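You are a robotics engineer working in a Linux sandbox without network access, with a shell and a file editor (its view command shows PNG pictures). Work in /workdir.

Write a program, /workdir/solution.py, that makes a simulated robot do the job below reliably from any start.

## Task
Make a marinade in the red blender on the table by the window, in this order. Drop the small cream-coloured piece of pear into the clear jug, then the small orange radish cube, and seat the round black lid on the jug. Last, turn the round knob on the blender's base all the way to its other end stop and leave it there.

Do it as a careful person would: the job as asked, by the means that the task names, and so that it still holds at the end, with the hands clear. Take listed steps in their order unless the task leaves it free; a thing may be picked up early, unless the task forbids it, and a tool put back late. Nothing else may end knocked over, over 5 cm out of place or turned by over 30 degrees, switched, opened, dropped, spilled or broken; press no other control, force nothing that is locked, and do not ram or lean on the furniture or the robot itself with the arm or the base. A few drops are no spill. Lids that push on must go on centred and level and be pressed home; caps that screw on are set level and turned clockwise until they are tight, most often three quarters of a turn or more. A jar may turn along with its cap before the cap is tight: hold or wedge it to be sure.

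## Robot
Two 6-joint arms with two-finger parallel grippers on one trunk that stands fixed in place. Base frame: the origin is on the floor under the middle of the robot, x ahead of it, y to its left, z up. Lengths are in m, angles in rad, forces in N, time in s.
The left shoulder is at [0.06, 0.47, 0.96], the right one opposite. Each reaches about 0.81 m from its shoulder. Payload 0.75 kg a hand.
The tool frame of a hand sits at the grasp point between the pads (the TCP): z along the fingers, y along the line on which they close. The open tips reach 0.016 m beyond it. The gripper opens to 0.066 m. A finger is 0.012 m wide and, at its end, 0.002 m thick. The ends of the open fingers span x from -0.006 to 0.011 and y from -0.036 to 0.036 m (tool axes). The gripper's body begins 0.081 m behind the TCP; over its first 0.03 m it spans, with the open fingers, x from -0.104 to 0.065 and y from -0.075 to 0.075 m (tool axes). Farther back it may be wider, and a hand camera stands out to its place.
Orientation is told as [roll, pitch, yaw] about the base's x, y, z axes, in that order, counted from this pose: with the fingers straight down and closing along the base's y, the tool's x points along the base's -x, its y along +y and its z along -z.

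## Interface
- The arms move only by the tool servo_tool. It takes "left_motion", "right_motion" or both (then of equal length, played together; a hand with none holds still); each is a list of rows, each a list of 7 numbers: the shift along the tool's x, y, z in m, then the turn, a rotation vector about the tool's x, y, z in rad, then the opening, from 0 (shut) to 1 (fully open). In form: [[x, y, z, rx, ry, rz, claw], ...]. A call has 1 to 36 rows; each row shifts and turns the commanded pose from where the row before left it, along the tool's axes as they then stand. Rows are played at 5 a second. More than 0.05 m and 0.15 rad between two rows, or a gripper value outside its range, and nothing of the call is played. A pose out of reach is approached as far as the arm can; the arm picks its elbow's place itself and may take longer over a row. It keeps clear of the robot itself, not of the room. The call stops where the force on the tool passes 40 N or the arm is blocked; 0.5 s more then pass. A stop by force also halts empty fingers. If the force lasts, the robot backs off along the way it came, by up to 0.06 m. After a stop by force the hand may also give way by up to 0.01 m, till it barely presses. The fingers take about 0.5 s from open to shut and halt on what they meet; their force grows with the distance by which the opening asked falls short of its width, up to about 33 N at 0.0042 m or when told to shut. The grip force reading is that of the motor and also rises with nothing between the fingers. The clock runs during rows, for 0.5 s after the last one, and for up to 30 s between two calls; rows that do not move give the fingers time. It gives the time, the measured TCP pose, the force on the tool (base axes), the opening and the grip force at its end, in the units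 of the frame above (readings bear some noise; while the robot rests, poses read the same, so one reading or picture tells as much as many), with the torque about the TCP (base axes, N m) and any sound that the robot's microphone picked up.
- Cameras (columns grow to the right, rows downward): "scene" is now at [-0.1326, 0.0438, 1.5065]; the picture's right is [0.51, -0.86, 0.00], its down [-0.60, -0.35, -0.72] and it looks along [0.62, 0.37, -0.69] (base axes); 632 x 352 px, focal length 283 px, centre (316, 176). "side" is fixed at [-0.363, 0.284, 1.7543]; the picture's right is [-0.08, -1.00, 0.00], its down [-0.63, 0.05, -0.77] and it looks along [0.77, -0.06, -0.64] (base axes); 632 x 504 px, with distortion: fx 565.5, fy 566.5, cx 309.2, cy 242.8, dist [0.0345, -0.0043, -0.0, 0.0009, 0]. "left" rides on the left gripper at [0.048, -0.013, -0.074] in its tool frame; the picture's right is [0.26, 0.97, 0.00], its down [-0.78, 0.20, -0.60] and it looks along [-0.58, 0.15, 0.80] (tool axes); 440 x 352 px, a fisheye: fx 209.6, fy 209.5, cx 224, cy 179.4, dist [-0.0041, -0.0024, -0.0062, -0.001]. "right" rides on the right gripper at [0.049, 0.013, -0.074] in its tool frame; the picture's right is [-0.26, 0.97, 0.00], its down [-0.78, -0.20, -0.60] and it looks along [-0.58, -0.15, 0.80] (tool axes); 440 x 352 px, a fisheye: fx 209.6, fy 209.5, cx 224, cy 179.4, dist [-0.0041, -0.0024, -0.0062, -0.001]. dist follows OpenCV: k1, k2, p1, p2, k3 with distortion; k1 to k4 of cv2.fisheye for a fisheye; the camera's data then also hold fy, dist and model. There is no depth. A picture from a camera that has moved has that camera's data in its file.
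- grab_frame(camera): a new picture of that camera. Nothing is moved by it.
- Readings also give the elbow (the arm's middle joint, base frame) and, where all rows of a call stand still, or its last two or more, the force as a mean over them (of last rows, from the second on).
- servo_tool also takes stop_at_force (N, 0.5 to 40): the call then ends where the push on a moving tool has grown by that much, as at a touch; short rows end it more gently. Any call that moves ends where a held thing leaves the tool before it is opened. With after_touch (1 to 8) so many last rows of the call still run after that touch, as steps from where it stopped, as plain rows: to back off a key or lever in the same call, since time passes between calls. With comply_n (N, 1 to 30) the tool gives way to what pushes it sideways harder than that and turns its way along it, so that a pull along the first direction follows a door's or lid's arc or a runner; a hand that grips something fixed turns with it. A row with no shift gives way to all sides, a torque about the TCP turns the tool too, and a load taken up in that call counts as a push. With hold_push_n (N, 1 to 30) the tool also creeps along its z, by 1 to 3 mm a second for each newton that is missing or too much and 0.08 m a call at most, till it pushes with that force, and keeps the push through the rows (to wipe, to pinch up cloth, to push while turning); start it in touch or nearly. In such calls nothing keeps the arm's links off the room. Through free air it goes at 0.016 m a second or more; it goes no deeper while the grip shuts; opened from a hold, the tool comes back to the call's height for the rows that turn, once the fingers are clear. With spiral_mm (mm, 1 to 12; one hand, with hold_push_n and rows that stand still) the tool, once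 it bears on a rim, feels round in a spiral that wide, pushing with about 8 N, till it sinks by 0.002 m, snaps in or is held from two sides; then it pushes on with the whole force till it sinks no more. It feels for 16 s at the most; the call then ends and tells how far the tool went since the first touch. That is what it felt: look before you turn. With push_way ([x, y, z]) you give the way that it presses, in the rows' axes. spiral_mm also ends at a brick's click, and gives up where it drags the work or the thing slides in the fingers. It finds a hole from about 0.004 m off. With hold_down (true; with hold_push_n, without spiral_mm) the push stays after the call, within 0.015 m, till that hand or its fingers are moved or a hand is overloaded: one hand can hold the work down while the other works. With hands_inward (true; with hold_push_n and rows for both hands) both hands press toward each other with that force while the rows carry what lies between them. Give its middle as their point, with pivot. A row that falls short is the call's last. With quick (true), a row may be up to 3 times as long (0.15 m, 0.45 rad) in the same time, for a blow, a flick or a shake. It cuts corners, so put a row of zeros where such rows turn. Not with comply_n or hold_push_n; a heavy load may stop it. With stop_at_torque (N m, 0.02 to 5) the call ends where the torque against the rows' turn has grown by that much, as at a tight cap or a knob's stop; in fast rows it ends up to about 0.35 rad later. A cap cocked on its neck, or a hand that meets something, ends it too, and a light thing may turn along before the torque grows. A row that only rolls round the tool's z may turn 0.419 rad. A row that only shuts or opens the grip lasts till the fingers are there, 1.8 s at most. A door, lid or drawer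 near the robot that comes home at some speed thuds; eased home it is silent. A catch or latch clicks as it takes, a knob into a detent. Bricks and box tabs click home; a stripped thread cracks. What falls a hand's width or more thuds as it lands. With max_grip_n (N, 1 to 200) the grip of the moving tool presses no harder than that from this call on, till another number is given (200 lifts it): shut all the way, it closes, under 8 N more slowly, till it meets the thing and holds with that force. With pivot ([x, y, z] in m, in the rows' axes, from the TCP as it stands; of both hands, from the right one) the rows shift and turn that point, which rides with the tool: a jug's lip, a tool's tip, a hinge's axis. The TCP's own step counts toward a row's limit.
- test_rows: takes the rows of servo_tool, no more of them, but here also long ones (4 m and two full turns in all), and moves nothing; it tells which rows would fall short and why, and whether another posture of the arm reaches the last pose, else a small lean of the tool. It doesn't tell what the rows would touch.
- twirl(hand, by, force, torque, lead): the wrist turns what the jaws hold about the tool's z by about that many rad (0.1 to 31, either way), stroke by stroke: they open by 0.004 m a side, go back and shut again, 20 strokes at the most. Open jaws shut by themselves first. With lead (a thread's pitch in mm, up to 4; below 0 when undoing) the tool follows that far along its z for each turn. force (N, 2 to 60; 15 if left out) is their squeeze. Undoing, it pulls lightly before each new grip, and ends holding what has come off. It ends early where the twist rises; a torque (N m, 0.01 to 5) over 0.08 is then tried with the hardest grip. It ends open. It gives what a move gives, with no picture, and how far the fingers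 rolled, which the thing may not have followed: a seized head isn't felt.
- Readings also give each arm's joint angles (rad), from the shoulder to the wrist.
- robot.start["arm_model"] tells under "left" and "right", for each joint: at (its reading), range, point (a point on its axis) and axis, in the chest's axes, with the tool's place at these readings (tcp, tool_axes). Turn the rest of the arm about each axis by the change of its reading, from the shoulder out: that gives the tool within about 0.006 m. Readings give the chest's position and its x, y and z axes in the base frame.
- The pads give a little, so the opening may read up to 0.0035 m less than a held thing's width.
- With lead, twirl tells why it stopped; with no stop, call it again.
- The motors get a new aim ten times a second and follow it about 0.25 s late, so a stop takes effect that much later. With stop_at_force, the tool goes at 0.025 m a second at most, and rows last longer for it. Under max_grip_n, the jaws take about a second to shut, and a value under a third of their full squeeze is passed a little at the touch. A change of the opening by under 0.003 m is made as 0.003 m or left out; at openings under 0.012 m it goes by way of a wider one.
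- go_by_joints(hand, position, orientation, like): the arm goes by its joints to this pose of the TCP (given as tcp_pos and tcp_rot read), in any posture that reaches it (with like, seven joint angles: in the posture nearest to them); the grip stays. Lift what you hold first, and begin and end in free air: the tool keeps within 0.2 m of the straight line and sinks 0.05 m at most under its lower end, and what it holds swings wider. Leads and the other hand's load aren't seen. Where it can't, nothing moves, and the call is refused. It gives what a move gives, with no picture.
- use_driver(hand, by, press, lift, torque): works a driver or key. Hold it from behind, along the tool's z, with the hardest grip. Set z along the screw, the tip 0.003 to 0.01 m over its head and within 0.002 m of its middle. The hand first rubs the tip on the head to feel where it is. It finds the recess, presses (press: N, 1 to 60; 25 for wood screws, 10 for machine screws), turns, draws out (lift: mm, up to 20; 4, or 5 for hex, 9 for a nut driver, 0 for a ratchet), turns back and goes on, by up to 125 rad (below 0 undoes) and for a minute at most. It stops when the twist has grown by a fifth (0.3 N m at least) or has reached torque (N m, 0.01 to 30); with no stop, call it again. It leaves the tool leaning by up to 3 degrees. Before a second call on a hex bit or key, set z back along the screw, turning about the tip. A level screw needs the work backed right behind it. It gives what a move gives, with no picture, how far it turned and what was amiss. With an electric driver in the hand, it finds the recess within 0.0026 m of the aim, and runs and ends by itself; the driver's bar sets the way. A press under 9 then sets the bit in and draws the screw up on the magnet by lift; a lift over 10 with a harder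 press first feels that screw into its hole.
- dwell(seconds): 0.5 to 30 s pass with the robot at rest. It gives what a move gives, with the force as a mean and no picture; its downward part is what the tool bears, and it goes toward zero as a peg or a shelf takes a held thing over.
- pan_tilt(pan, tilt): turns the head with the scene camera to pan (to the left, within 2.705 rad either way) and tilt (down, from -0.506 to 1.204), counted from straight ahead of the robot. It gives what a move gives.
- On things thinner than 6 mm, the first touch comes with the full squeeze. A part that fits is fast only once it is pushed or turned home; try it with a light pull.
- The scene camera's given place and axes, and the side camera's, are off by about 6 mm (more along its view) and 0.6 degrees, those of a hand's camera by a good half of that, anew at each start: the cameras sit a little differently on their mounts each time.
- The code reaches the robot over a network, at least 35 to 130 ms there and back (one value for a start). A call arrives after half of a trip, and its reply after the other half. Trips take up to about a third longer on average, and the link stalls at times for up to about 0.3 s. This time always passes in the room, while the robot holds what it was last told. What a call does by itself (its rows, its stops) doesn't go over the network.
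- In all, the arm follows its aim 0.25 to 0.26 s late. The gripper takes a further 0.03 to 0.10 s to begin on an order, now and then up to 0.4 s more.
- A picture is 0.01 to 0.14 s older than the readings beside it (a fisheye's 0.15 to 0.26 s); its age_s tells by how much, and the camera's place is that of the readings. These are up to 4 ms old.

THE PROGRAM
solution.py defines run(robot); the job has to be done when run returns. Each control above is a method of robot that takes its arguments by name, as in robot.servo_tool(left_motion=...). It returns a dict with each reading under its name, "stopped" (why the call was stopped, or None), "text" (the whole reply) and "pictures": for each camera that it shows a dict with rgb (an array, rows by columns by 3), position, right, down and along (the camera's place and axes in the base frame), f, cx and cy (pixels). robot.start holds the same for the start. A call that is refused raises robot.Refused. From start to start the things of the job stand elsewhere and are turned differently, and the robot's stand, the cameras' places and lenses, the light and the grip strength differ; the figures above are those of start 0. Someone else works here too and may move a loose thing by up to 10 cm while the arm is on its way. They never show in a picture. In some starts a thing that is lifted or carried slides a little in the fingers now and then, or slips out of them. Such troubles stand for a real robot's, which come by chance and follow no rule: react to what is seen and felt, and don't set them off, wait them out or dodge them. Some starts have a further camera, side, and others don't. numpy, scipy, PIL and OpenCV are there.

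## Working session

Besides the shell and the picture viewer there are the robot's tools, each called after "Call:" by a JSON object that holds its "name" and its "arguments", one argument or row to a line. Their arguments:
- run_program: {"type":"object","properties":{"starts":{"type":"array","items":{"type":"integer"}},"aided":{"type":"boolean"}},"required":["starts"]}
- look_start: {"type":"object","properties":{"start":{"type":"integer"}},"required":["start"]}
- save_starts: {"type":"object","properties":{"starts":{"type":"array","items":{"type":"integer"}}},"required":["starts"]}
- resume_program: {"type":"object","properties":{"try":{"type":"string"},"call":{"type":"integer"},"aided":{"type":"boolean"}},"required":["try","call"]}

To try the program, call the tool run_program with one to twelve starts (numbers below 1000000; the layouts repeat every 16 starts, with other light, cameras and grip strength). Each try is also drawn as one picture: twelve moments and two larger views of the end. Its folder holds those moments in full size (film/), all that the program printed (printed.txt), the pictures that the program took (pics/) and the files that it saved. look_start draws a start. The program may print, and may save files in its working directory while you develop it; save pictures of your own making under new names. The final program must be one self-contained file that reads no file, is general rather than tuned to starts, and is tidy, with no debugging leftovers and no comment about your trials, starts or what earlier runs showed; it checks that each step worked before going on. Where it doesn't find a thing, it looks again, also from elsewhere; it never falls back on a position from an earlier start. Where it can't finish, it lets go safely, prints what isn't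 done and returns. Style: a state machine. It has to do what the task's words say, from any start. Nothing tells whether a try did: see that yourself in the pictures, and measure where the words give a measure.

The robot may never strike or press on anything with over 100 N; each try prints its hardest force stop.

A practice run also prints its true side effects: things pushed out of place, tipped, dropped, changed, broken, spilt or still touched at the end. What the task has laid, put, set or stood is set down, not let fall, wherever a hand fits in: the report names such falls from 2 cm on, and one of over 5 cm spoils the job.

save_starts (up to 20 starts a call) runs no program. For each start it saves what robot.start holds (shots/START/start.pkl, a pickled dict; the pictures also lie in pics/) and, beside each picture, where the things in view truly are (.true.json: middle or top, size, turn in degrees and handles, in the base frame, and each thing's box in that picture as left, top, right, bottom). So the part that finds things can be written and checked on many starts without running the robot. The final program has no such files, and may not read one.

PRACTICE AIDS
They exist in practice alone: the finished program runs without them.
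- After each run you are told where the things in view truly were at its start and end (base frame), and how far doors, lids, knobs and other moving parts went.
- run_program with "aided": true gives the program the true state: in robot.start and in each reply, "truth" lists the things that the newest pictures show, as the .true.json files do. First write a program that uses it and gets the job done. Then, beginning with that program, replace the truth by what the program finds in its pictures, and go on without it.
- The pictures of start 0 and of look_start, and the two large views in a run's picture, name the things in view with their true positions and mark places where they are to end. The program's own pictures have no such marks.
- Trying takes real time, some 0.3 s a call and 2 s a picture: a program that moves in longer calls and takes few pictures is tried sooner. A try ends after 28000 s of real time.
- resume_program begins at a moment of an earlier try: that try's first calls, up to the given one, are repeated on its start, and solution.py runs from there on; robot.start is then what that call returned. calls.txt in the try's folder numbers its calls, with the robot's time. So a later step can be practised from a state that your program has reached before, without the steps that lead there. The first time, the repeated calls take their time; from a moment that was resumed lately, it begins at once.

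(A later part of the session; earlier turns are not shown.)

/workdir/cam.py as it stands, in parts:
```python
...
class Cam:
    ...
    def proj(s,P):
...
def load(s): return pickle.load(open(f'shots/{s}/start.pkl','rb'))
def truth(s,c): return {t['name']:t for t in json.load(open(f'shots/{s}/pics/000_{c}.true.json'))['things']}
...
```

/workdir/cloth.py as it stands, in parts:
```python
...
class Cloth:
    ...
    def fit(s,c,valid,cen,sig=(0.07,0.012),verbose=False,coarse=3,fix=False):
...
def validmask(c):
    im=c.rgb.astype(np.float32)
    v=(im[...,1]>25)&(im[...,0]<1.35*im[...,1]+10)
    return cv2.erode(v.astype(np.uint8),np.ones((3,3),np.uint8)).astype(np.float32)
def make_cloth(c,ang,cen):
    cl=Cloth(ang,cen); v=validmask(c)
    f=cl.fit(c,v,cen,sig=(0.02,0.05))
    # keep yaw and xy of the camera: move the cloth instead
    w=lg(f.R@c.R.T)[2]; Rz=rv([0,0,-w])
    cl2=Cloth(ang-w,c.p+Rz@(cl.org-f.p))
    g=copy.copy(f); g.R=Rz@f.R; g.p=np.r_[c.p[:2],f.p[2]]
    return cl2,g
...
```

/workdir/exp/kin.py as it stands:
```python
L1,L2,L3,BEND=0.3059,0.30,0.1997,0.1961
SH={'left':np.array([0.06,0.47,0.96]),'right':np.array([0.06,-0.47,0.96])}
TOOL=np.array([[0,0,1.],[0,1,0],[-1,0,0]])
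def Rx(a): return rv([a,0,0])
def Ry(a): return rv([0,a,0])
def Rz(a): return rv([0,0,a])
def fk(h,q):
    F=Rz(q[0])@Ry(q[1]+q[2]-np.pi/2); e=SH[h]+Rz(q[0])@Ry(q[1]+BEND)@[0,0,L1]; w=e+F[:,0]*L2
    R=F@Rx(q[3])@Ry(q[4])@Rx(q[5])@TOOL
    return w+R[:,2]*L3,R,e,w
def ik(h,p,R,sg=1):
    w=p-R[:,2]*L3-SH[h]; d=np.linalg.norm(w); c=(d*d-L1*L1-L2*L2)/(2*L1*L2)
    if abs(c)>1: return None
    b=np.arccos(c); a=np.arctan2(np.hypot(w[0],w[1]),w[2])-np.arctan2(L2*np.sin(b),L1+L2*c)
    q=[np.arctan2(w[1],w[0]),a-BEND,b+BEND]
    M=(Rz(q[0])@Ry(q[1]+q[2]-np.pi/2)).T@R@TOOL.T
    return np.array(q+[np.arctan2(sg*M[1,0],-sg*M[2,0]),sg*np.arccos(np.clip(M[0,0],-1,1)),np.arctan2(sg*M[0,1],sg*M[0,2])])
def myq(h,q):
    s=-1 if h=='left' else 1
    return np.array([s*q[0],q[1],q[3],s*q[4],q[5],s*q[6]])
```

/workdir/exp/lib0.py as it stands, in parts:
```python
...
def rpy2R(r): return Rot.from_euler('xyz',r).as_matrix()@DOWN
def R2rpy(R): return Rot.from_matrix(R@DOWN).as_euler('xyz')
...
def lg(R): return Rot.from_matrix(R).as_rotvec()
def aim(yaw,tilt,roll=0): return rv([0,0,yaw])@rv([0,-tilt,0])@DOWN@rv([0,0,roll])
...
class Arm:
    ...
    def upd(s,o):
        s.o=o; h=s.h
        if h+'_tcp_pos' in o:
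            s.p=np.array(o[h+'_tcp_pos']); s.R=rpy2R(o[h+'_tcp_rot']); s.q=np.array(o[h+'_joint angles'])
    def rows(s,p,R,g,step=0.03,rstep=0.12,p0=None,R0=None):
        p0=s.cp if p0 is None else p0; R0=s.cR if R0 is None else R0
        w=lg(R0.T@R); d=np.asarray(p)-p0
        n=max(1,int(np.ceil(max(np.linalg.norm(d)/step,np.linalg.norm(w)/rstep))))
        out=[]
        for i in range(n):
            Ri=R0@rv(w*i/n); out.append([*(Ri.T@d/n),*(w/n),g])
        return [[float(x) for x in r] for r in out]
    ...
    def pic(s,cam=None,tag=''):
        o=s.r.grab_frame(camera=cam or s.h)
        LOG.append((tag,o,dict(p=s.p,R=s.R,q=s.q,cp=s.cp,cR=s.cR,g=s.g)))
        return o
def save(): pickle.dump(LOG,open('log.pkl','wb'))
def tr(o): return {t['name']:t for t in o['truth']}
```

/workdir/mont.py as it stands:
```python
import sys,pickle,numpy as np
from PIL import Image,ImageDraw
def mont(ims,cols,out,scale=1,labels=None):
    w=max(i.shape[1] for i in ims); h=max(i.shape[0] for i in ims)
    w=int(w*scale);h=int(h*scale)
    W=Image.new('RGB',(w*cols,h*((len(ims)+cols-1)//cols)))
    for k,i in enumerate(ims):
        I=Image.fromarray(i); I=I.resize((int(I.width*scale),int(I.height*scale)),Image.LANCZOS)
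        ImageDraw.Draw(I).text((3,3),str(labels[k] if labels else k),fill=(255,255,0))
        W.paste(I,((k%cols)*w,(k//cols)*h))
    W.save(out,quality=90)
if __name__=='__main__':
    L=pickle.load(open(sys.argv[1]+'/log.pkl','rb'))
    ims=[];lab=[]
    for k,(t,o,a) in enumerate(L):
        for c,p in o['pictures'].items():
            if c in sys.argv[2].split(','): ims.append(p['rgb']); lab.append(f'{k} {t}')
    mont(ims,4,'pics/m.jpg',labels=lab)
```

View /workdir/pics/m.jpg

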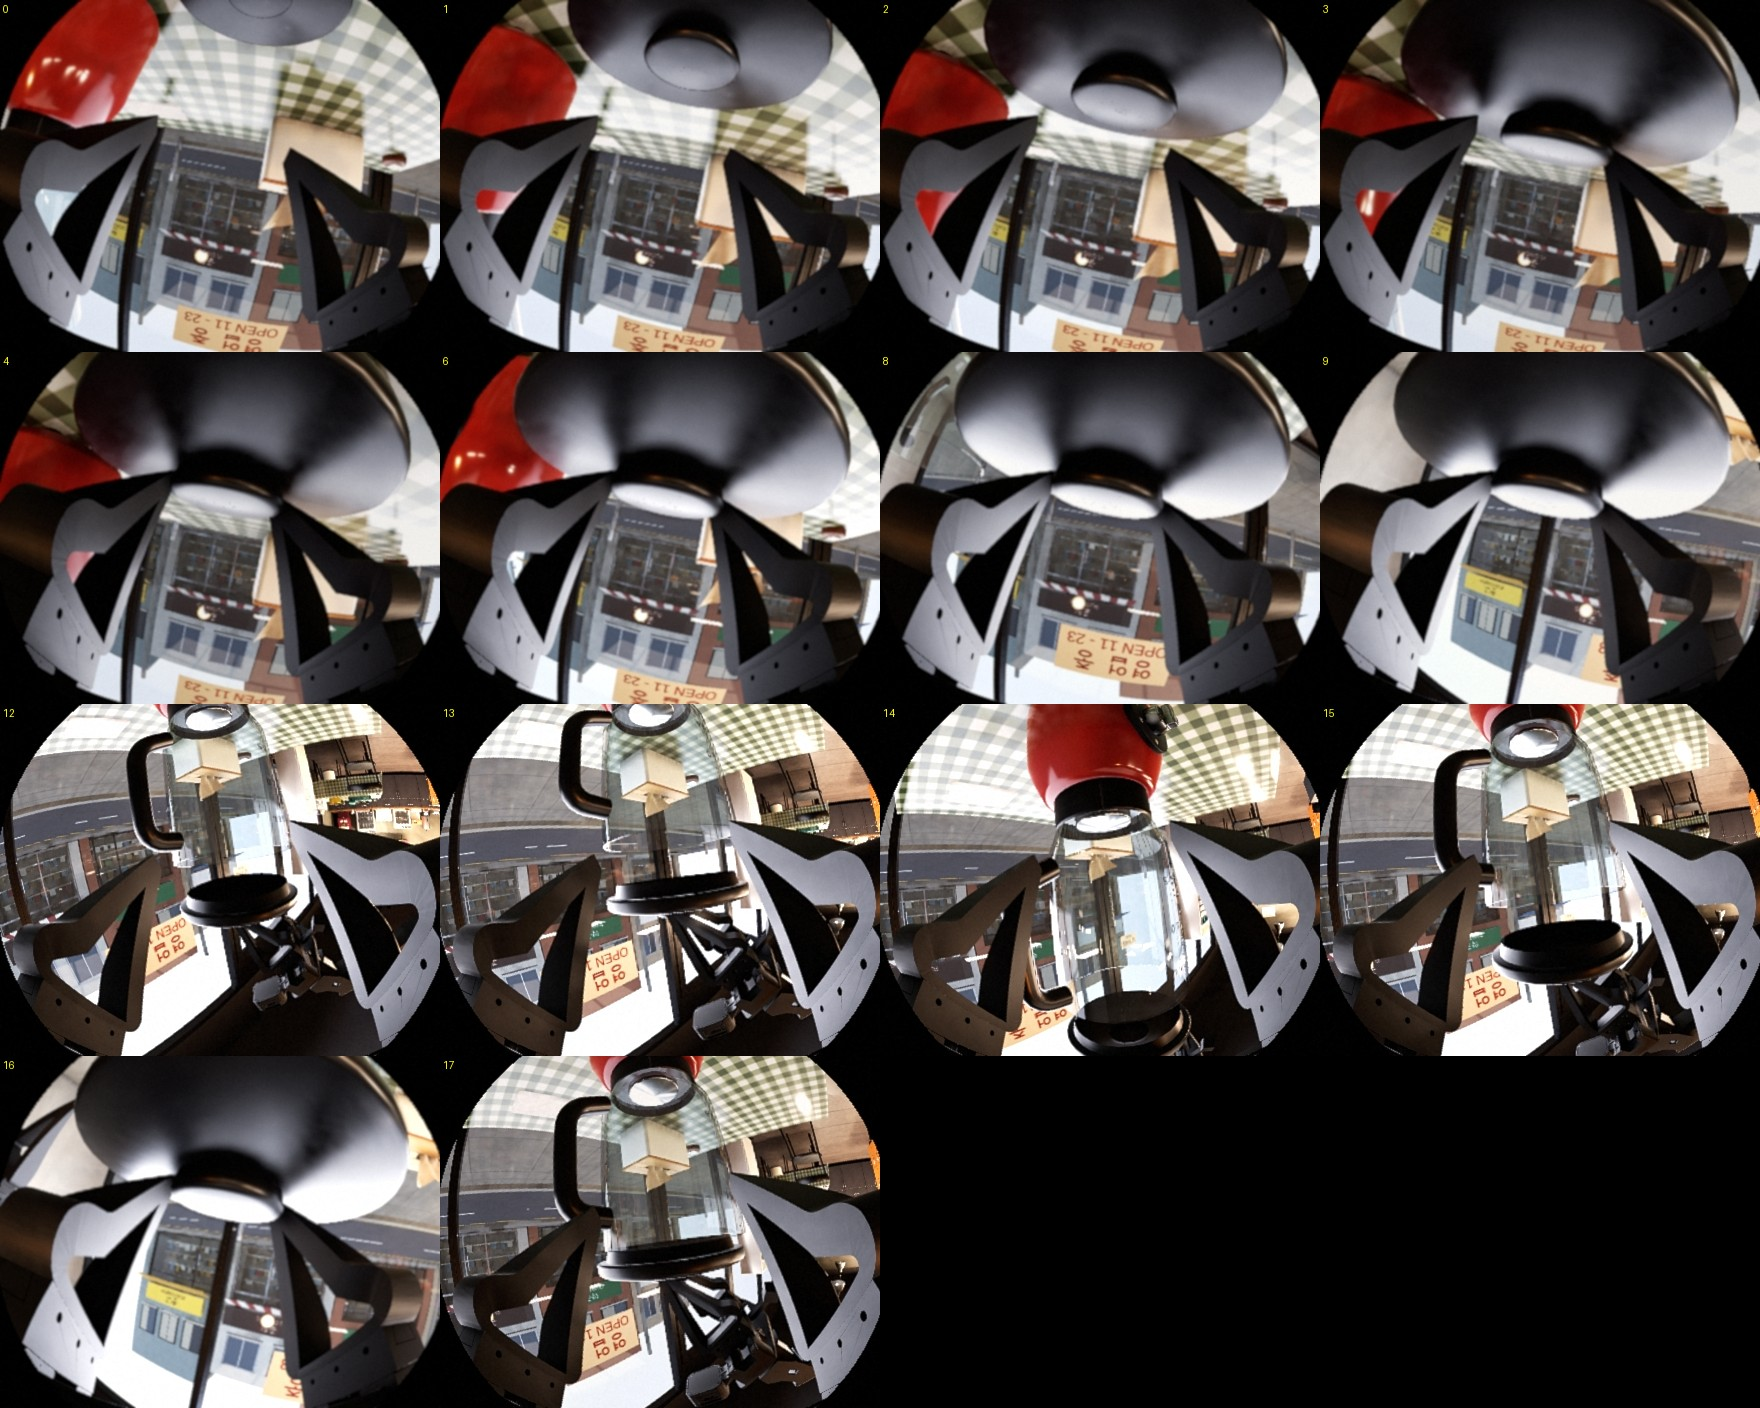

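```bash
cd /workdir; python3 -c "
import pickle,cv2
from mont import *
L=pickle.load(open('runs/003_start2/log.pkl','rb'))
def c(k,x,y,r,g=0.6):
    im=list(L[k][1]['pictures'].values())[0]['rgb']
    im=(255*(im/255.)**g).astype(np.uint8)
    return cv2.resize(im[max(0,y-r):y+r,x-r:x+r],(600,600),interpolation=cv2.INTER_CUBIC)
mont([c(13,238,180,85),c(17,232,200,90),c(14,220,90,90),c(10,320,120,70,1),c(18,320,120,70,1),c(19,330,160,150,1)],3,'pics/m.jpg')
"
```

```text
(no output)
```

View /workdir/pics/m.jpg

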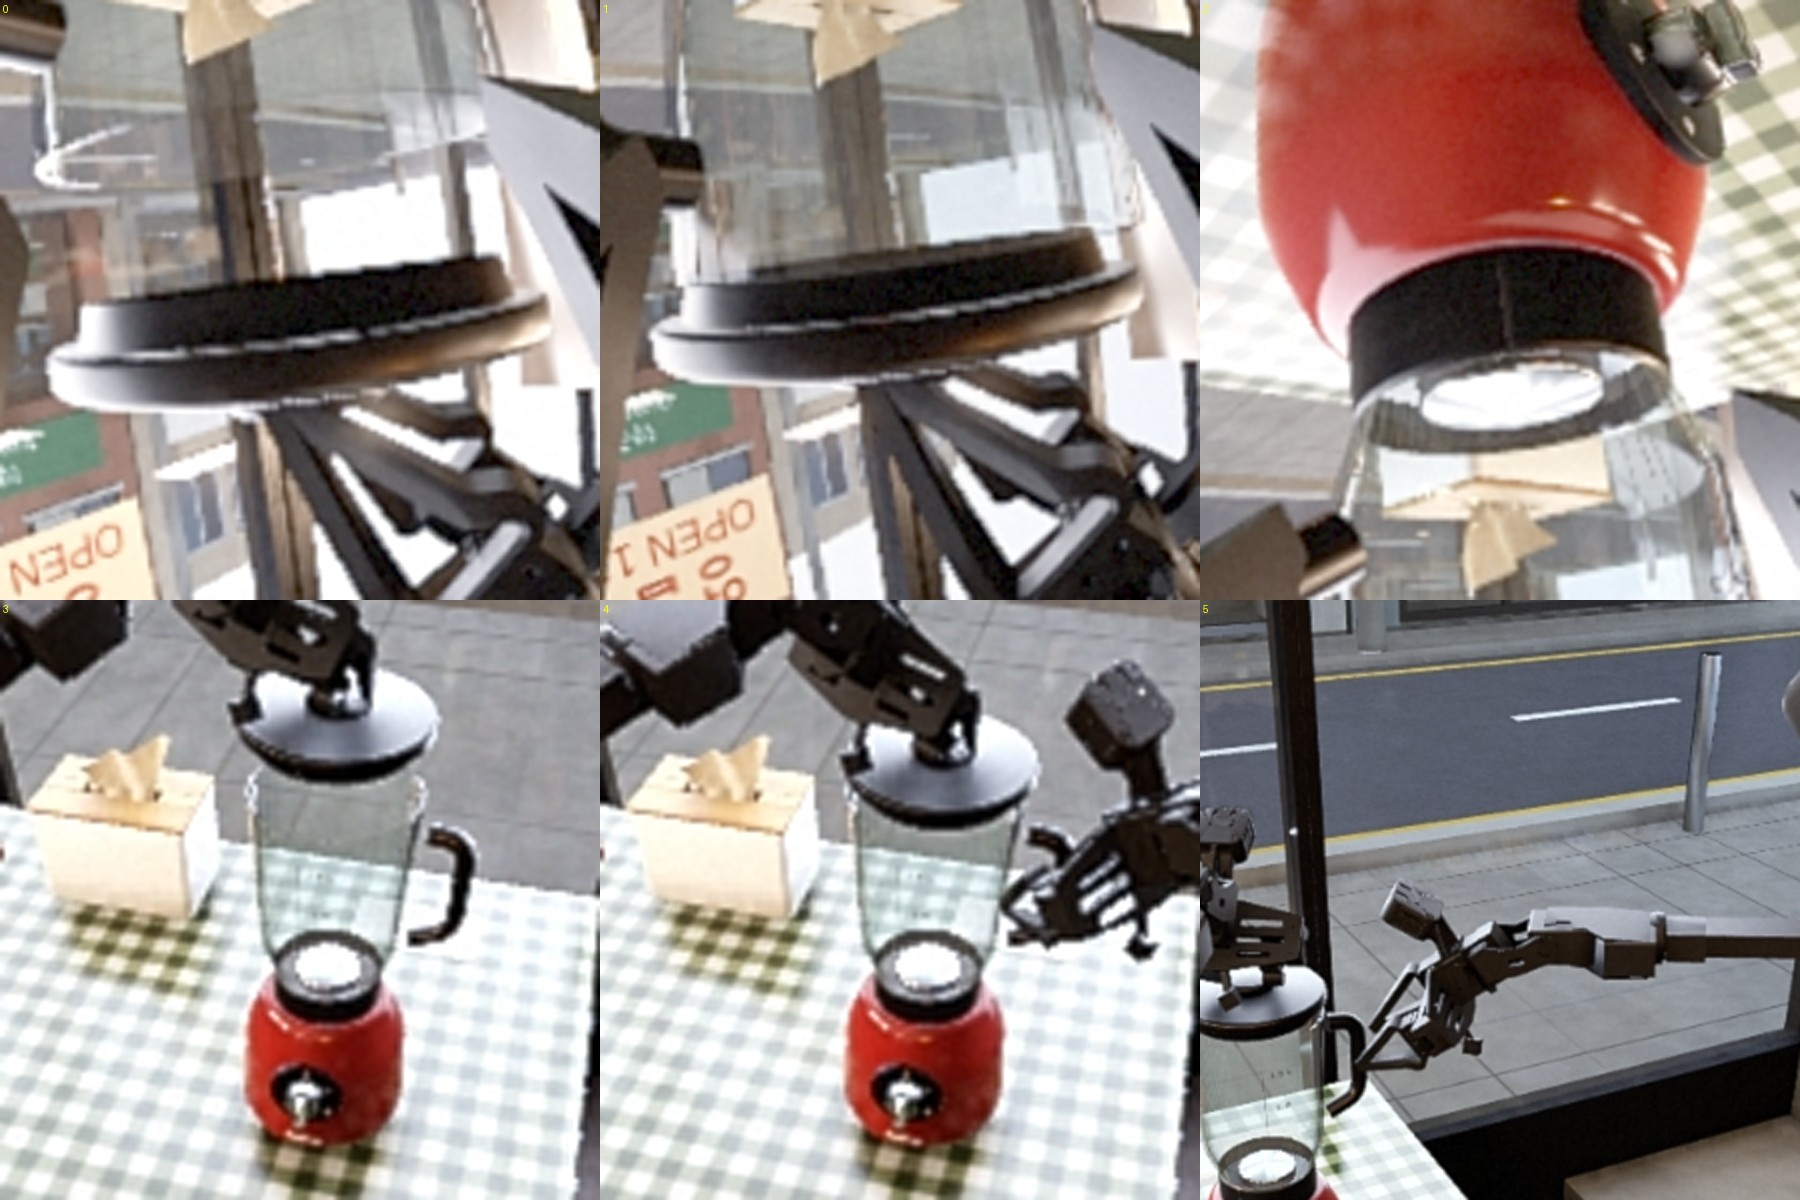

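```bash
cd /workdir; cat > exp/e3.py <<'E'
def az(h,p): d=np.array(p)-SH[h]; return np.arctan2(d[1],d[0])
def run(robot):
    A=Arm(robot,'left'); B=Arm(robot,'right')
    T=tr(robot.start); lid=np.array(T['blender lid']['centre']); j=T['blender jug']; y=np.radians(j['yaw'])
    jug=np.array([0.517,0.105,1.105])
    tilt=np.radians(50)
    R=aim(az('left',lid),tilt); P=np.r_[lid[:2],0.797]-0.008*np.array([np.cos(az('left',lid)),np.sin(az('left',lid)),0])
    A.go(P+[0,0,0.12],R)
    print(robot.test_rows(left_motion=[[0,0,0,0,0,0,1]])['text'])
    print(robot.test_rows(left_motion=[[0,0,0.6,0,0,0,1]])['text'])
    o=A.go(P+[0,0,-0.01],R,tag='touch')
    A.go(g=0,extra=3,tag='grip')
    A.go(np.r_[A.cp[:2],1.17])
    R=aim(az('left',jug),tilt); P=jug+[0,0,0.075]
    def L():
        t=tr(A.o)['blender lid']; h=np.array(t['handles'][0]); print('      lid',((h-jug)*1000).round(0),t['tilt'],t['foot_top_z'],'h-tcp',((h-A.p)*1000).round(0)); return h
    import builtins
    pr=builtins.print
    def go(*a,**k):
        builtins.print=lambda *a:None
        o=A.go(*a,**k); builtins.print=pr
        print(k.get('tag',''),'cmd',((A.cp-jug)*1000).round(1),'err',((A.p-A.cp)*1000).round(1),'F',o['left_force'],o['stopped']); return L()
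    go(P+[0,0,0.03],R)
    h=go(P)
    for off in [(0,0),(3,0),(5,0),(7,0),(0,3),(0,5),(-5,0),(0,-5)]:
        for k in range(2):
            P[:2]+=jug[:2]+np.array(off)*0.001-h[:2]
            builtins.print=lambda *a:None
            A.go(P+[0,0,0.035]); builtins.print=pr
            h=go(P,tag=str(off))
        go(P-[0,0,0.045],step=0.008,tag='down')
        go(P+[0,0,0.035],step=0.01,tag='up')
        h=go(P)
    save()
E
cat exp/lib0.py exp/kin.py exp/e3.py > solution.py
```

```text
(no output)
```

Call:
{"name": "run_program", "arguments": {
  "starts": [2],
  "aided": true
}}

```text
start 2: the program ran to its end; ended at 84 s after 64 calls; force stops 0; side effects: blender lid is still touched; picture: runs/004_start2/film.png
truly, at the start (base frame, m): pear piece middle [0.294, 0.178, 0.759], turned -164.0 degrees; blender jug middle [0.515, 0.08, 1.003], turned -93.0 degrees; radish cube middle [0.352, 0.074, 0.76], turned 13.0 degrees; blender lid middle [0.493, 0.302, 0.769], turned -160.0 degrees; blender speed dial middle [0.424, 0.11, 0.835], turned to 0.0 degrees (shut 0.0, open 120.0)
truly, at the end (base frame, m): pear piece middle [0.294, 0.178, 0.759], turned -164.0 degrees; blender jug middle [0.513, 0.083, 1.003], turned -96.0 degrees; radish cube middle [0.352, 0.074, 0.76], turned 13.0 degrees; blender lid middle [0.517, 0.1, 1.133], turned -172.0 degrees; blender speed dial middle [0.424, 0.11, 0.835], turned to 0.0 degrees (shut 0.0, open 120.0); blender drive middle [0.517, 0.105, 0.896], turned to -0.0 degrees (shut 0.0, open 180.0); blender middle [0.517, 0.105, 0.825], turned -93.0 degrees
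truly, parts that move: blender speed dial turns from 0 (shut) to 120 (open) degrees: 0 at the start, 0 to 0 on the way, 0 at the end; blender drive turns from 0 (shut) to 180 (open) degrees: 0 at the start, 0 to 0 on the way, -0 at the end
h-tcp [  2.   2. -15.]
down cmd [-9.  7. 30.] err [ 3.7 -2.5  6.3] F [13.5, -9.8, 15.5] None
      lid [-3.  5. 21.] 0 [1.092, 1.132] h-tcp [  2.   1. -15.]
up cmd [ -9.   7. 110.] err [ 1.6 -1.2 -1.1] F [-15.4, 13.3, -15.8] None
      lid [-5.  7. 93.] 2 [1.162, 1.208] h-tcp [  2.   1. -16.]
 cmd [-9.  7. 75.] err [  7.5  -6.4 -19.6] F [18.2, -14.8, 8.8] None
      lid [ 0.  2. 40.] 0 [1.111, 1.151] h-tcp [  2.   1. -15.]
(0, 5) cmd [-9. 10. 75.] err [  6.7  -6.8 -19.7] F [18.2, -15.2, 8.6] None
      lid [-1.  4. 40.] 0 [1.111, 1.151] h-tcp [  1.   1. -15.]
(0, 5) cmd [-8. 11. 75.] err [  6.7  -7.7 -19.4] F [17.5, -15.1, 9.3] None
      lid [ 0.  5. 40.] 0 [1.111, 1.152] h-tcp [  1.   2. -16.]
down cmd [-8. 11. 30.] err [ 2.4 -4.1  6.6] F [12.5, -12.2, 15.0] None
      lid [-3.  7. 21.] 1 [1.092, 1.133] h-tcp [  3.   0. -16.]
up cmd [ -8.  11. 110.] err [ 0.6 -2.8 -0.8] F [-16.1, 12.5, -15.5] None
      lid [-5.  9. 93.] 3 [1.16, 1.21] h-tcp [  2.   1. -16.]
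 cmd [-8. 11. 75.] err [  7.   -7.9 -19.2] F [18.1, -14.6, 9.2] None
      lid [ 0.  4. 40.] 1 [1.11, 1.153] h-tcp [  1.   1. -16.]
(-5, 0) cmd [-13.   7.  75.] err [  8.1  -5.6 -18.3] F [19.3, -13.9, 9.2] None
      lid [-3.  3. 41.] 1 [1.111, 1.154] h-tcp [  2.   2. -16.]
(-5, 0) cmd [-15.   4.  75.] err [  7.6  -6.2 -18.3] F [19.0, -14.9, 9.6] None
      lid [-6. -1. 41.] 1 [1.111, 1.154] h-tcp [  1.   1. -16.]
down cmd [-15.   4.  30.] err [ 4.2 -2.1  6.9] F [14.1, -10.4, 14.5] None
      lid [-8.  2. 21.] 1 [1.092, 1.134] h-tcp [  3.   0. -16.]
up cmd [-15.   4. 110.] err [ 2.  -1.1  0. ] F [-15.1, 13.6, -15.7] None
      lid [-11.   4.  94.] 1 [1.165, 1.206] h-tcp [  2.   1. -16.]
 cmd [-15.   4.  75.] err [  8.   -6.6 -18.4] F [18.2, -15.2, 8.7] None
      lid [-5. -1. 41.] 2 [1.11, 1.155] h-tcp [  2.   2. -16.]
(0, -5) cmd [-10.  -0.  75.] err [  8.1  -6.7 -19.2] F [18.9, -14.9, 8.5] None
      lid [ 0. -5. 40.] 2 [1.11, 1.154] h-tcp [  2.   2. -16.]
(0, -5) cmd [-10.  -0.  75.] err [  7.9  -6.7 -18.6] F [19.4, -15.4, 9.8] None
      lid [ 0. -5. 41.] 2 [1.11, 1.155] h-tcp [  2.   2. -15.]
down cmd [-10.  -0.  30.] err [ 2.7 -3.5 15.3] F [12.4, -8.8, 17.8] None
      lid [-5. -4. 30.] 4 [1.097, 1.147] h-tcp [  2.  -1. -15.]
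up cmd [-10.  -0. 110.] err [ 2.3 -0.9  0.3] F [-16.4, 14.7, -15.5] None
      lid [-5.  0. 95.] 1 [1.165, 1.208] h-tcp [  3.   1. -15.]
 cmd [-10.  -0.  75.] err [  8.6  -6.5 -18.3] F [19.0, -14.3, 8.9] None
      lid [ 0. -5. 41.] 1 [1.112, 1.154] h-tcp [  1.   2. -16.]
```

```bash
cd /workdir; cut -c1-250 runs/004_start2/printed.txt | sed 's/  */ /g' | head -90
```

```text
 t 3.1 cmd [0.4855 0.3049 0.917 ] err [0.0583 1.4062 3.6 ] rot [0.1 0. 0.1] F [1.3, 0.3, 6.7] T [0.17, 0.35, -0.02] w 0.066 0.1 q [ 0.368 0.082 0. 2.241 0.035 -0.052 -0.038] None []
every row is in reach
left hand would fall short: row 1 (row 1: joint 2 at its end (1 is at the shoulder); short by 0.278 m and 0.0 rad; no clear posture reaches the last pose from here)
touch t 4.8 cmd [0.4855 0.3049 0.787 ] err [ 4.8583 -0.7938 11.9 ] rot [ 0.1 -1.5 -0.1] F [-6.1, 1.8, 15.0] T [0.38, 0.18, 0.11] w 0.066 0.0 q [ 0.37 0.471 0. 2.272 0.012 -0.497 -0.021] None []
grip t 6.4 cmd [0.4855 0.3049 0.787 ] err [ 5.8583 -1.1938 11.5 ] rot [ 0.1 -1.9 -0.5] F [-6.6, 2.5, 16.3] T [0.51, 0.25, 0.03] w 0.0497 32.8 q [ 0.368 0.476 0. 2.271 0.002 -0.506 -0.021] None []
 t 9.6 cmd [0.4855 0.3049 1.17 ] err [ 3.8583 0.0062 -17.5 ] rot [0.9 1.6 0.2] F [2.2, 0.5, -7.6] T [-0.1, -0.27, 0.02] w 0.0497 32.5 q [ 0.368 -0.157 0. 1.66 -0.005 0.799 0.002] None []
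 cmd [ 0. 0. 105.] err [ 0.5 0.4 -5.4] F [-16.1, 13.0, -15.1] None
 lid [ 3. 2. 84.] 2 [1.153, 1.198] h-tcp [ 3. 2. -16.]
 cmd [ 0. 0. 75.] err [ 6.3 -5.6 -23. ] F [19.5, -14.5, 10.1] None
 lid [ 8. -4. 37.] 3 [1.102, 1.154] h-tcp [ 2. 2. -15.]
(0, 0) cmd [-8. 4. 75.] err [ 6.2 -4.4 -23.4] F [18.8, -14.6, 8.6] None
 lid [ 0. 1. 36.] 3 [1.102, 1.153] h-tcp [ 2. 1. -16.]
(0, 0) cmd [-8. 3. 75.] err [ 6.5 -4.5 -23.3] F [18.8, -14.4, 9.5] None
 lid [ 0. 0. 36.] 4 [1.102, 1.153] h-tcp [ 2. 2. -16.]
down cmd [-8. 3. 30.] err [ 2.8 -1.3 6.2] F [12.2, -11.3, 16.8] None
 lid [-3. 2. 21.] 0 [1.092, 1.132] h-tcp [ 2. 0. -15.]
up cmd [ -8. 3. 110.] err [ 0.4 0.8 -3.8] F [-16.0, 13.4, -15.3] None
 lid [-5. 5. 91.] 1 [1.161, 1.203] h-tcp [ 3. 1. -15.]
 cmd [-8. 3. 75.] err [ 6.8 -4.8 -22.9] F [19.0, -15.1, 8.7] None
 lid [ 0. 0. 37.] 1 [1.106, 1.15] h-tcp [ 1. 2. -15.]
(3, 0) cmd [-5. 3. 75.] err [ 5.5 -6.6 -22.6] F [17.8, -15.3, 9.0] None
 lid [ 2. -2. 37.] 1 [1.106, 1.15] h-tcp [ 2. 2. -15.]
(3, 0) cmd [-4. 5. 75.] err [ 5.1 -6.1 -22.5] F [18.6, -14.8, 9.6] None
 lid [ 3. 1. 37.] 1 [1.106, 1.15] h-tcp [ 2. 2. -16.]
down cmd [-4. 5. 30.] err [ 1.7 -3.2 6. ] F [13.8, -11.0, 16.0] None
 lid [ 0. 2. 21.] 0 [1.093, 1.132] h-tcp [ 2. 0. -15.]
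up cmd [ -4. 5. 110.] err [ 0. -1.5 -3.1] F [-14.9, 12.8, -14.8] None
 lid [-2. 5. 91.] 1 [1.162, 1.203] h-tcp [ 2. 2. -16.]
 cmd [-4. 5. 75.] err [ 6.5 -7. -21.7] F [18.8, -15.5, 9.5] None
 lid [ 4. -1. 38.] 2 [1.107, 1.152] h-tcp [ 2. 1. -15.]
(5, 0) cmd [-3. 6. 75.] err [ 5.6 -7.4 -22.1] F [18.4, -15.8, 10.4] None
 lid [ 4. 0. 37.] 2 [1.106, 1.151] h-tcp [ 1. 1. -16.]
(5, 0) cmd [-2. 6. 75.] err [ 6.1 -7.5 -21.9] F [18.9, -15.7, 9.7] None
 lid [ 6. 0. 37.] 2 [1.106, 1.151] h-tcp [ 2. 2. -16.]
down cmd [-2. 6. 30.] err [ 1.8 -4.1 6.5] F [13.8, -10.9, 15.6] None
 lid [ 2. 2. 21.] 0 [1.092, 1.132] h-tcp [ 2. 0. -16.]
up cmd [ -2. 6. 110.] err [-0.3 -2.4 -3. ] F [-16.9, 13.9, -16.3] None
 lid [ 0. 5. 91.] 1 [1.162, 1.204] h-tcp [ 2. 1. -16.]
 cmd [-2. 6. 75.] err [ 6.4 -7.1 -22.4] F [18.9, -15.7, 8.9] None
 lid [ 6. 0. 37.] 3 [1.104, 1.153] h-tcp [ 2. 1. -16.]
(7, 0) cmd [-1. 6. 75.] err [ 6.2 -7.5 -22. ] F [19.0, -16.3, 9.1] None
 lid [ 7. 0. 37.] 3 [1.104, 1.154] h-tcp [ 2. 2. -16.]
(7, 0) cmd [-1. 6. 75.] err [ 6.4 -7.4 -21.4] F [18.9, -16.1, 9.7] None
 lid [ 7. 0. 38.] 3 [1.105, 1.154] h-tcp [ 2. 1. -16.]
down cmd [-1. 6. 30.] err [ 2.5 -4.4 6.2] F [13.2, -12.4, 15.1] None
 lid [ 3. 2. 21.] 0 [1.093, 1.132] h-tcp [ 2. 0. -15.]
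up cmd [ -1. 6. 110.] err [ 0.3 -2.8 -2.3] F [-16.4, 12.9, -14.5] None
 lid [ 1. 5. 92.] 1 [1.162, 1.204] h-tcp [ 2. 2. -16.]
 cmd [-1. 6. 75.] err [ 6.3 -7.3 -21.7] F [19.8, -16.2, 9.4] None
 lid [ 7. 0. 38.] 3 [1.105, 1.154] h-tcp [ 2. 1. -15.]
(0, 3) cmd [-8. 9. 75.] err [ 7.5 -5.5 -20.6] F [18.5, -13.9, 9.1] None
 lid [ 1. 5. 39.] 3 [1.105, 1.155] h-tcp [ 2. 2. -15.]
(0, 3) cmd [-9. 7. 75.] err [ 7.5 -5.5 -19.9] F [19.7, -14.6, 9.5] None
 lid [ 0. 3. 40.] 3 [1.107, 1.156] h-tcp [ 2. 2. -15.]
down cmd [-9. 7. 30.] err [ 3.7 -2.5 6.3] F [13.5, -9.8, 15.5] None
 lid [-3. 5. 21.] 0 [1.092, 1.132] h-tcp [ 2. 1. -15.]
up cmd [ -9. 7. 110.] err [ 1.6 -1.2 -1.1] F [-15.4, 13.3, -15.8] None
 lid [-5. 7. 93.] 2 [1.162, 1.208] h-tcp [ 2. 1. -16.]
 cmd [-9. 7. 75.] err [ 7.5 -6.4 -19.6] F [18.2, -14.8, 8.8] None
 lid [ 0. 2. 40.] 0 [1.111, 1.151] h-tcp [ 2. 1. -15.]
(0, 5) cmd [-9. 10. 75.] err [ 6.7 -6.8 -19.7] F [18.2, -15.2, 8.6] None
 lid [-1. 4. 40.] 0 [1.111, 1.151] h-tcp [ 1. 1. -15.]
(0, 5) cmd [-8. 11. 75.] err [ 6.7 -7.7 -19.4] F [17.5, -15.1, 9.3] None
 lid [ 0. 5. 40.] 0 [1.111, 1.152] h-tcp [ 1. 2. -16.]
down cmd [-8. 11. 30.] err [ 2.4 -4.1 6.6] F [12.5, -12.2, 15.0] None
 lid [-3. 7. 21.] 1 [1.092, 1.133] h-tcp [ 3. 0. -16.]
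up cmd [ -8. 11. 110.] err [ 0.6 -2.8 -0.8] F [-16.1, 12.5, -15.5] None
 lid [-5. 9. 93.] 3 [1.16, 1.21] h-tcp [ 2. 1. -16.]
 cmd [-8. 11. 75.] err [ 7. -7.9 -19.2] F [18.1, -14.6, 9.2] None
 lid [ 0. 4. 40.] 1 [1.11, 1.153] h-tcp [ 1. 1. -16.]
(-5, 0) cmd [-13. 7. 75.] err [ 8.1 -5.6 -18.3] F [19.3, -13.9, 9.2] None
 lid [-3. 3. 41.] 1 [1.111, 1.154] h-tcp [ 2. 2. -16.]
(-5, 0) cmd [-15. 4. 75.] err [ 7.6 -6.2 -18.3] F [19.0, -14.9, 9.6] None
 lid [-6. -1. 41.] 1 [1.111, 1.154] h-tcp [ 1. 1. -16.]
down cmd [-15. 4. 30.] err [ 4.2 -2.1 6.9] F [14.1, -10.4, 14.5] None
 lid [-8. 2. 21.] 1 [1.092, 1.134] h-tcp [ 3. 0. -16.]
up cmd [-15. 4. 110.] err [ 2. -1.1 0. ] F [-15.1, 13.6, -15.7] None
 lid [-11. 4. 94.] 1 [1.165, 1.206] h-tcp [ 2. 1. -16.]
 cmd [-15. 4. 75.] err [ 8. -6.6 -18.4] F [18.2, -15.2, 8.7] None
 lid [-5. -1. 41.] 2 [1.11, 1.155] h-tcp [ 2. 2. -16.]
(0, -5) cmd [-10. -0. 75.] err [ 8.1 -6.7 -19.2] F [18.9, -14.9, 8.5] None
 lid [ 0. -5. 40.] 2 [1.11, 1.154] h-tcp [ 2. 2. -16.]
(0, -5) cmd [-10. -0. 75.] err [ 7.9 -6.7 -18.6] F [19.4, -15.4, 9.8] None
 lid [ 0. -5. 41.] 2 [1.11, 1.155] h-tcp [ 2. 2. -15.]
down cmd [-10. -0. 30.] err [ 2.7 -3.5 15.3] F [12.4, -8.8, 17.8] None
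 lid [-5. -4. 30.] 4 [1.097, 1.147] h-tcp [ 2. -1. -15.]
up cmd [-10. -0. 110.] err [ 2.3 -0.9 0.3] F [-16.4, 14.7, -15.5] None
 lid [-5. 0. 95.] 1 [1.165, 1.208] h-tcp [ 3. 1. -15.]
 cmd [-10. -0. 75.] err [ 8.6 -6.5 -18.3] F [19.0, -14.3, 8.9] None
 lid [ 0. -5. 41.] 1 [1.112, 1.154] h-tcp [ 1. 2. -16.]
```

```bash
cd /workdir
cat > exp/e4.py <<'E'
def run(robot):
    A=Arm(robot,'left'); h='left'
    p=np.array([0.38,0.36,0.95]); R=aim(-0.3,0.15)
    o=robot.go_by_joints(hand='left',position=list(p),orientation=list(R2rpy(R))); A.upd(o); print(o['text'][:420]); A.cp=p; A.cR=R
    q0=ik(h,p,R); qc=q0.copy(); D=[]
    def mv(q,rate=0.03,pic=False,tag=''):
        nonlocal qc
        n=max(1,int(np.ceil(np.abs(q-qc).max()/rate))); rows=[]
        for i in range(1,n+1):
            P,R,_,_=fk(h,qc+(q-qc)*i/n); rows.append([*map(float,A.cR.T@(P-A.cp)),*map(float,lg(A.cR.T@R)),1.0]); A.cp=P; A.cR=R
        o=robot.servo_tool(left_motion=rows); A.upd(o); qc=q.copy()
        D.append((tag,q.copy(),ik(h,A.p,A.R),myq(h,A.q),o['left_force'],o['left_ft_torque']))
        if pic: A.pic(tag=tag)
    for j in range(6):
        e=np.eye(6)[j]
        mv(q0+0.1*e,pic=True,tag=f'j{j}+'); mv(q0,pic=True,tag=f'j{j}-')
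        for k in range(1,9): mv(q0+0.007*k*e,tag=f'j{j}s',pic=k in(4,6,8))
        mv(q0-0.1*e,pic=True,tag=f'j{j}-'); mv(q0,pic=True,tag=f'j{j}+')
    pickle.dump(D,open('D.pkl','wb'))
    save()
E
cat exp/lib0.py exp/kin.py exp/e4.py > solution.py
```

```text
(no output)
```

Call:
{"name": "run_program", "arguments": {
  "starts": [2,8],
  "aided": true
}}

```text
start 2: the program ran to its end; ended at 79 s after 115 calls; force stops 0; side effects: none; picture: runs/005_start2/film.png
truly, at the start (base frame, m): pear piece middle [0.294, 0.178, 0.759], turned -164.0 degrees; blender jug middle [0.515, 0.08, 1.003], turned -93.0 degrees; radish cube middle [0.352, 0.074, 0.76], turned 13.0 degrees; blender lid middle [0.493, 0.302, 0.769], turned -160.0 degrees; blender speed dial middle [0.424, 0.11, 0.835], turned to 0.0 degrees (shut 0.0, open 120.0)
truly, at the end (base frame, m): pear piece middle [0.294, 0.178, 0.759], turned -164.0 degrees; blender jug middle [0.515, 0.08, 1.003], turned -93.0 degrees; radish cube middle [0.352, 0.074, 0.76], turned 13.0 degrees; blender lid middle [0.493, 0.302, 0.769], turned -160.0 degrees; blender speed dial middle [0.424, 0.11, 0.835], turned to 0.0 degrees (shut 0.0, open 120.0); blender drive middle [0.517, 0.105, 0.896], turned to 0.0 degrees (shut 0.0, open 180.0); blender middle [0.517, 0.105, 0.825], turned -93.0 degrees
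truly, parts that move: blender speed dial turns from 0 (shut) to 120 (open) degrees: 0 at the start, 0 to 0 on the way, 0 at the end; blender drive turns from 0 (shut) to 180 (open) degrees: 0 at the start, 0 to 0 on the way, 0 at the end
time: 1.8
left_tcp_pos: [0.3793, 0.3614, 0.9501]
left_tcp_rot: [-0.002, -0.145, -0.297]
left_force: [1.2, 0.8, 6.3]
left_ft_torque: [0.06, 0.35, 0.02]
left_grip_width: 0.066
left_grip_force: 0.1
left_joint angles: [0.33, -0.091, 0.0, 2.059, -0.003, 1.03, 0.033]
left_elbow: [0.0901, 0.4601, 1.264]
right_tcp_pos: [0.3, -0.4698, 1.1579]
right_tcp_rot: [0.002, 0.007, -0.003]
right_force: [-0.1, 1.3, -2.1]
right_ft_torque

start 8: the program ran to its end; ended at 76 s after 115 calls; force stops 0; side effects: none; picture: runs/005_start8/film.png
truly, at the start (base frame, m): pear piece middle [0.256, 0.281, 0.759], turned -82.0 degrees; blender jug middle [0.52, 0.206, 1.003], turned -83.0 degrees; radish cube middle [0.351, 0.026, 0.76], turned -39.0 degrees; blender lid middle [0.413, 0.534, 0.769], turned -54.0 degrees; blender speed dial middle [0.425, 0.219, 0.835], turned to 0.0 degrees (shut 0.0, open 120.0)
truly, at the end (base frame, m): pear piece middle [0.256, 0.281, 0.759], turned -82.0 degrees; blender jug middle [0.52, 0.206, 1.003], turned -83.0 degrees; radish cube middle [0.351, 0.026, 0.76], turned -39.0 degrees; blender lid middle [0.413, 0.534, 0.769], turned -54.0 degrees; blender speed dial middle [0.425, 0.219, 0.835], turned to 0.0 degrees (shut 0.0, open 120.0); blender middle [0.517, 0.23, 0.825], turned -83.0 degrees
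truly, parts that move: blender speed dial turns from 0 (shut) to 120 (open) degrees: 0 at the start, 0 to 0 on the way, 0 at the end
time: 1.8
left_tcp_pos: [0.3799, 0.3605, 0.9511]
left_tcp_rot: [0.0, -0.146, -0.3]
left_force: [1.9, 1.2, 7.7]
left_ft_torque: [0.07, 0.4, -0.02]
left_grip_width: 0.066
left_grip_force: 0.2
left_joint angles: [0.332, -0.091, 0.0, 2.056, -0.005, 1.031, 0.033]
left_elbow: [0.091, 0.4591, 1.2641]
right_tcp_pos: [0.3001, -0.4704, 1.158]
right_tcp_rot: [-0.004, 0.007, 0.002]
right_force: [-1.7, -0.2, -1.9]
right_ft_torque
```

```bash
cd /workdir; cat > an2.py <<'E'
from cloth import *
import sys
exec(open('exp/lib0.py').read()); exec(open('exp/kin.py').read())
np.set_printoptions(precision=1,linewidth=220)
for run in sys.argv[1:]:
    L=pickle.load(open(run+'/log.pkl','rb')); D=pickle.load(open(run+'/D.pkl','rb')); s=int(run.split('start')[1])
    d=load(s); T=truth(s,'scene'); cen=(np.array(T['blender lid']['centre'])+T['blender jug']['centre'])/2
    cl,g=make_cloth(Cam(d['pictures']['scene']),np.radians(T['blender jug']['yaw']+90),cen)
    for j in range(6):
        print('joint',j,'meas-cmd mrad',np.array([(x[2]-x[1])[j]*1000 for x in D[12*j:12*j+12]]))
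        out=[]
        for t,o,a in L[7*j:7*j+7]:
            c=Cam(o['pictures']['left']); g=cl.fit(c,validmask(c),cen,sig=(0.07,0.015))
            W=g.R@c.R.T; qt=ik('left',g.p+W@(a['p']-c.p),W@a['R']); out.append((qt-ik('left',a['p'],a['R']))*1000)
        out=np.array(out); print('      true-meas',out[:,j],' mean all',out.mean(0))
E
python3 an2.py runs/005_start2 runs/005_start8
```

```text
joint 0 meas-cmd mrad [-0.4  1.5 -5.7 -7.1 -4.5 -3.8 -6.1  0.  -1.  -4.6  7.9  2.3]
      true-meas [ 3.7 15.1 10.  10.4  7.9 19.   5.3]  mean all [ 10.2  23.  -28.4  34.4  31.8 -50.2]
joint 1 meas-cmd mrad [ 1.4 33.3 23.9 16.7  9.4  2.4  2.3 -2.1 -1.8  0.3 32.  -0.4]
      true-meas [19.5 27.3 23.4 22.7 23.3 27.6 20.4]  mean all [ 12.2  23.5 -29.3  33.9  32.8 -48.5]
joint 2 meas-cmd mrad [-6.7 11.3  3.8 -3.4 -4.4 -3.6 -2.5 -6.4 -1.6 -1.4  6.7 -3.1]
      true-meas [-35.3 -25.9 -30.5 -32.  -31.2 -28.5 -33. ]  mean all [ 12.9  24.3 -30.9  33.4  33.3 -47.9]
joint 3 meas-cmd mrad [ -6.5   2.4  -5.2  -9.2  -4.8  -8.4  -7.9 -12.   -3.8  -7.4   3.2  -8.7]
      true-meas [32.5 41.3 32.8 32.5 32.7 38.5 27.3]  mean all [ 11.9  22.9 -28.3  33.9  31.4 -49.2]
joint 4 meas-cmd mrad [-9.2 10.  -2.4 -2.3 -2.4 -2.2 -2.2 -4.9 -2.3 -4.1  6.  -2.7]
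      true-meas [28.4 36.  30.2 32.4 29.9 41.7 29.2]  mean all [ 12.5  23.1 -28.6  33.7  32.6 -48.3]
joint 5 meas-cmd mrad [ 1.9  4.7 -2.3  2.1 -2.9  4.4 -1.9  5.5 -1.8  0.4  6.7 -6.4]
      true-meas [-57.3 -46.5 -50.7 -50.6 -49.1 -46.6 -48.5]  mean all [ 12.   23.1 -28.4  33.9  31.4 -49.9]
joint 0 meas-cmd mrad [-0.1  2.6 -3.5  1.2 -1.2  2.2 -2.3  3.   3.3  0.   9.  -0. ]
      true-meas [ -1.9   3.   -5.6  -5.2  -2.4   2.8 -11.6]  mean all [ -3.   -3.8  27.5 -17.7 -14.5  11.8]
joint 1 meas-cmd mrad [-3.3 32.  25.  18.8 11.9  3.8 -1.9 -3.5 -3.3 -2.9 32.3 -0.3]
      true-meas [ -6.4   0.5  -2.4  -3.1  -4.4  -2.2 -11.8]  mean all [ -3.7  -4.3  28.  -17.3 -15.4  11.1]
joint 2 meas-cmd mrad [-2.7 10.2  1.8 -5.  -2.1 -0.9 -4.1 -1.1 -3.  -7.3  9.5 -6.3]
      true-meas [21.5 35.  24.2 25.8 30.5 32.  21.1]  mean all [ -4.2  -4.2  27.2 -16.9 -15.3  10.4]
joint 3 meas-cmd mrad [ -9.7   1.4   0.6  -6.9  -4.7 -10.4  -8.6  -7.6  -6.5  -6.6   1.1  -7.9]
      true-meas [-19.6 -10.2 -17.  -15.2 -19.8 -11.9 -20. ]  mean all [ -3.8  -4.3  28.  -16.2 -15.2  10.3]
joint 4 meas-cmd mrad [-5.1 10.1 -1.5 -6.3  3.  -2.2  0.7 -4.5 -8.2  1.7 11.8 -4.4]
      true-meas [-20.1 -10.2 -14.3 -14.  -14.3  -5.5 -16.3]  mean all [ -3.2  -3.8  27.6 -17.7 -13.5  11.9]
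joint 5 meas-cmd mrad [-1.5  4.8 -3.   4.4 -3.   2.9  0.4 -5.2  0.1 -1.6  5.6  0.4]
      true-meas [10.3 17.5  9.4  7.8  1.9 15.4  7.5]  mean all [ -4.1  -4.1  28.  -16.5 -15.   10. ]
```

```bash
cd /workdir
cat > an3.py <<'E'
from cam import *
from mont import mont
exec(open('exp/lib0.py').read())
ims=[]
for s in range(20):
    d=load(s)
    for h in ['left','right']:
        c=Cam(d['pictures'][h]); R=rpy2R(d[h+'_tcp_rot']); p=np.array(d[h+'_tcp_pos'])
        if s<6: print(s,h,R.T@(c.p-p),R.T@c.R[:,2],c.f,c.c)
        if h=='left' and s<12:
            im=cv2.resize((255*(c.rgb[90:200,120:330]/255.)**0.7).astype(np.uint8),None,fx=3,fy=3,interpolation=cv2.INTER_CUBIC)
            for P in [(-0.006,0.033,0.016),(0.011,0.033,0.016),(-0.006,-0.033,0.016),(0.011,-0.033,0.016),(0,0,0)]:
                u=(c.proj(p+R@P)-[120,90]+0.5)*3; cv2.circle(im,tuple(int(x) for x in u),3,(255,0,0),-1)
            ims.append(im)
mont(ims,3,'pics/m.jpg')
E
python3 an3.py
```

```text
0 left [ 0.0474 -0.0134 -0.0745] [-0.576   0.1515  0.8033] [209.6 209.5] [224.  179.4]
0 right [ 0.0495  0.0142 -0.0747] [-0.5759 -0.1539  0.8029] [209.6 209.5] [224.  179.4]
1 left [ 0.0475 -0.0134 -0.0746] [-0.576  0.153  0.803] [209.6 209.5] [224.  179.4]
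1 right [ 0.0493  0.0137 -0.0745] [-0.5757 -0.1515  0.8035] [209.6 209.5] [224.  179.4]
2 left [ 0.0474 -0.0132 -0.0746] [-0.5755  0.1519  0.8036] [209.6 209.5] [224.  179.4]
2 right [ 0.0491  0.014  -0.0747] [-0.5759 -0.1526  0.8032] [209.6 209.5] [224.  179.4]
3 left [ 0.0473 -0.0133 -0.0743] [-0.5774  0.1521  0.8022] [209.6 209.5] [224.  179.4]
3 right [ 0.0492  0.0139 -0.0751] [-0.5767 -0.1521  0.8027] [209.6 209.5] [224.  179.4]
4 left [ 0.0472 -0.0133 -0.0743] [-0.5768  0.1523  0.8025] [209.6 209.5] [224.  179.4]
4 right [ 0.0491  0.0142 -0.0746] [-0.5771 -0.1535  0.8021] [209.6 209.5] [224.  179.4]
5 left [ 0.0475 -0.0133 -0.0743] [-0.5767  0.1522  0.8026] [209.6 209.5] [224.  179.4]
5 right [ 0.0492  0.0141 -0.0748] [-0.5772 -0.1529  0.8021] [209.6 209.5] [224.  179.4]
```

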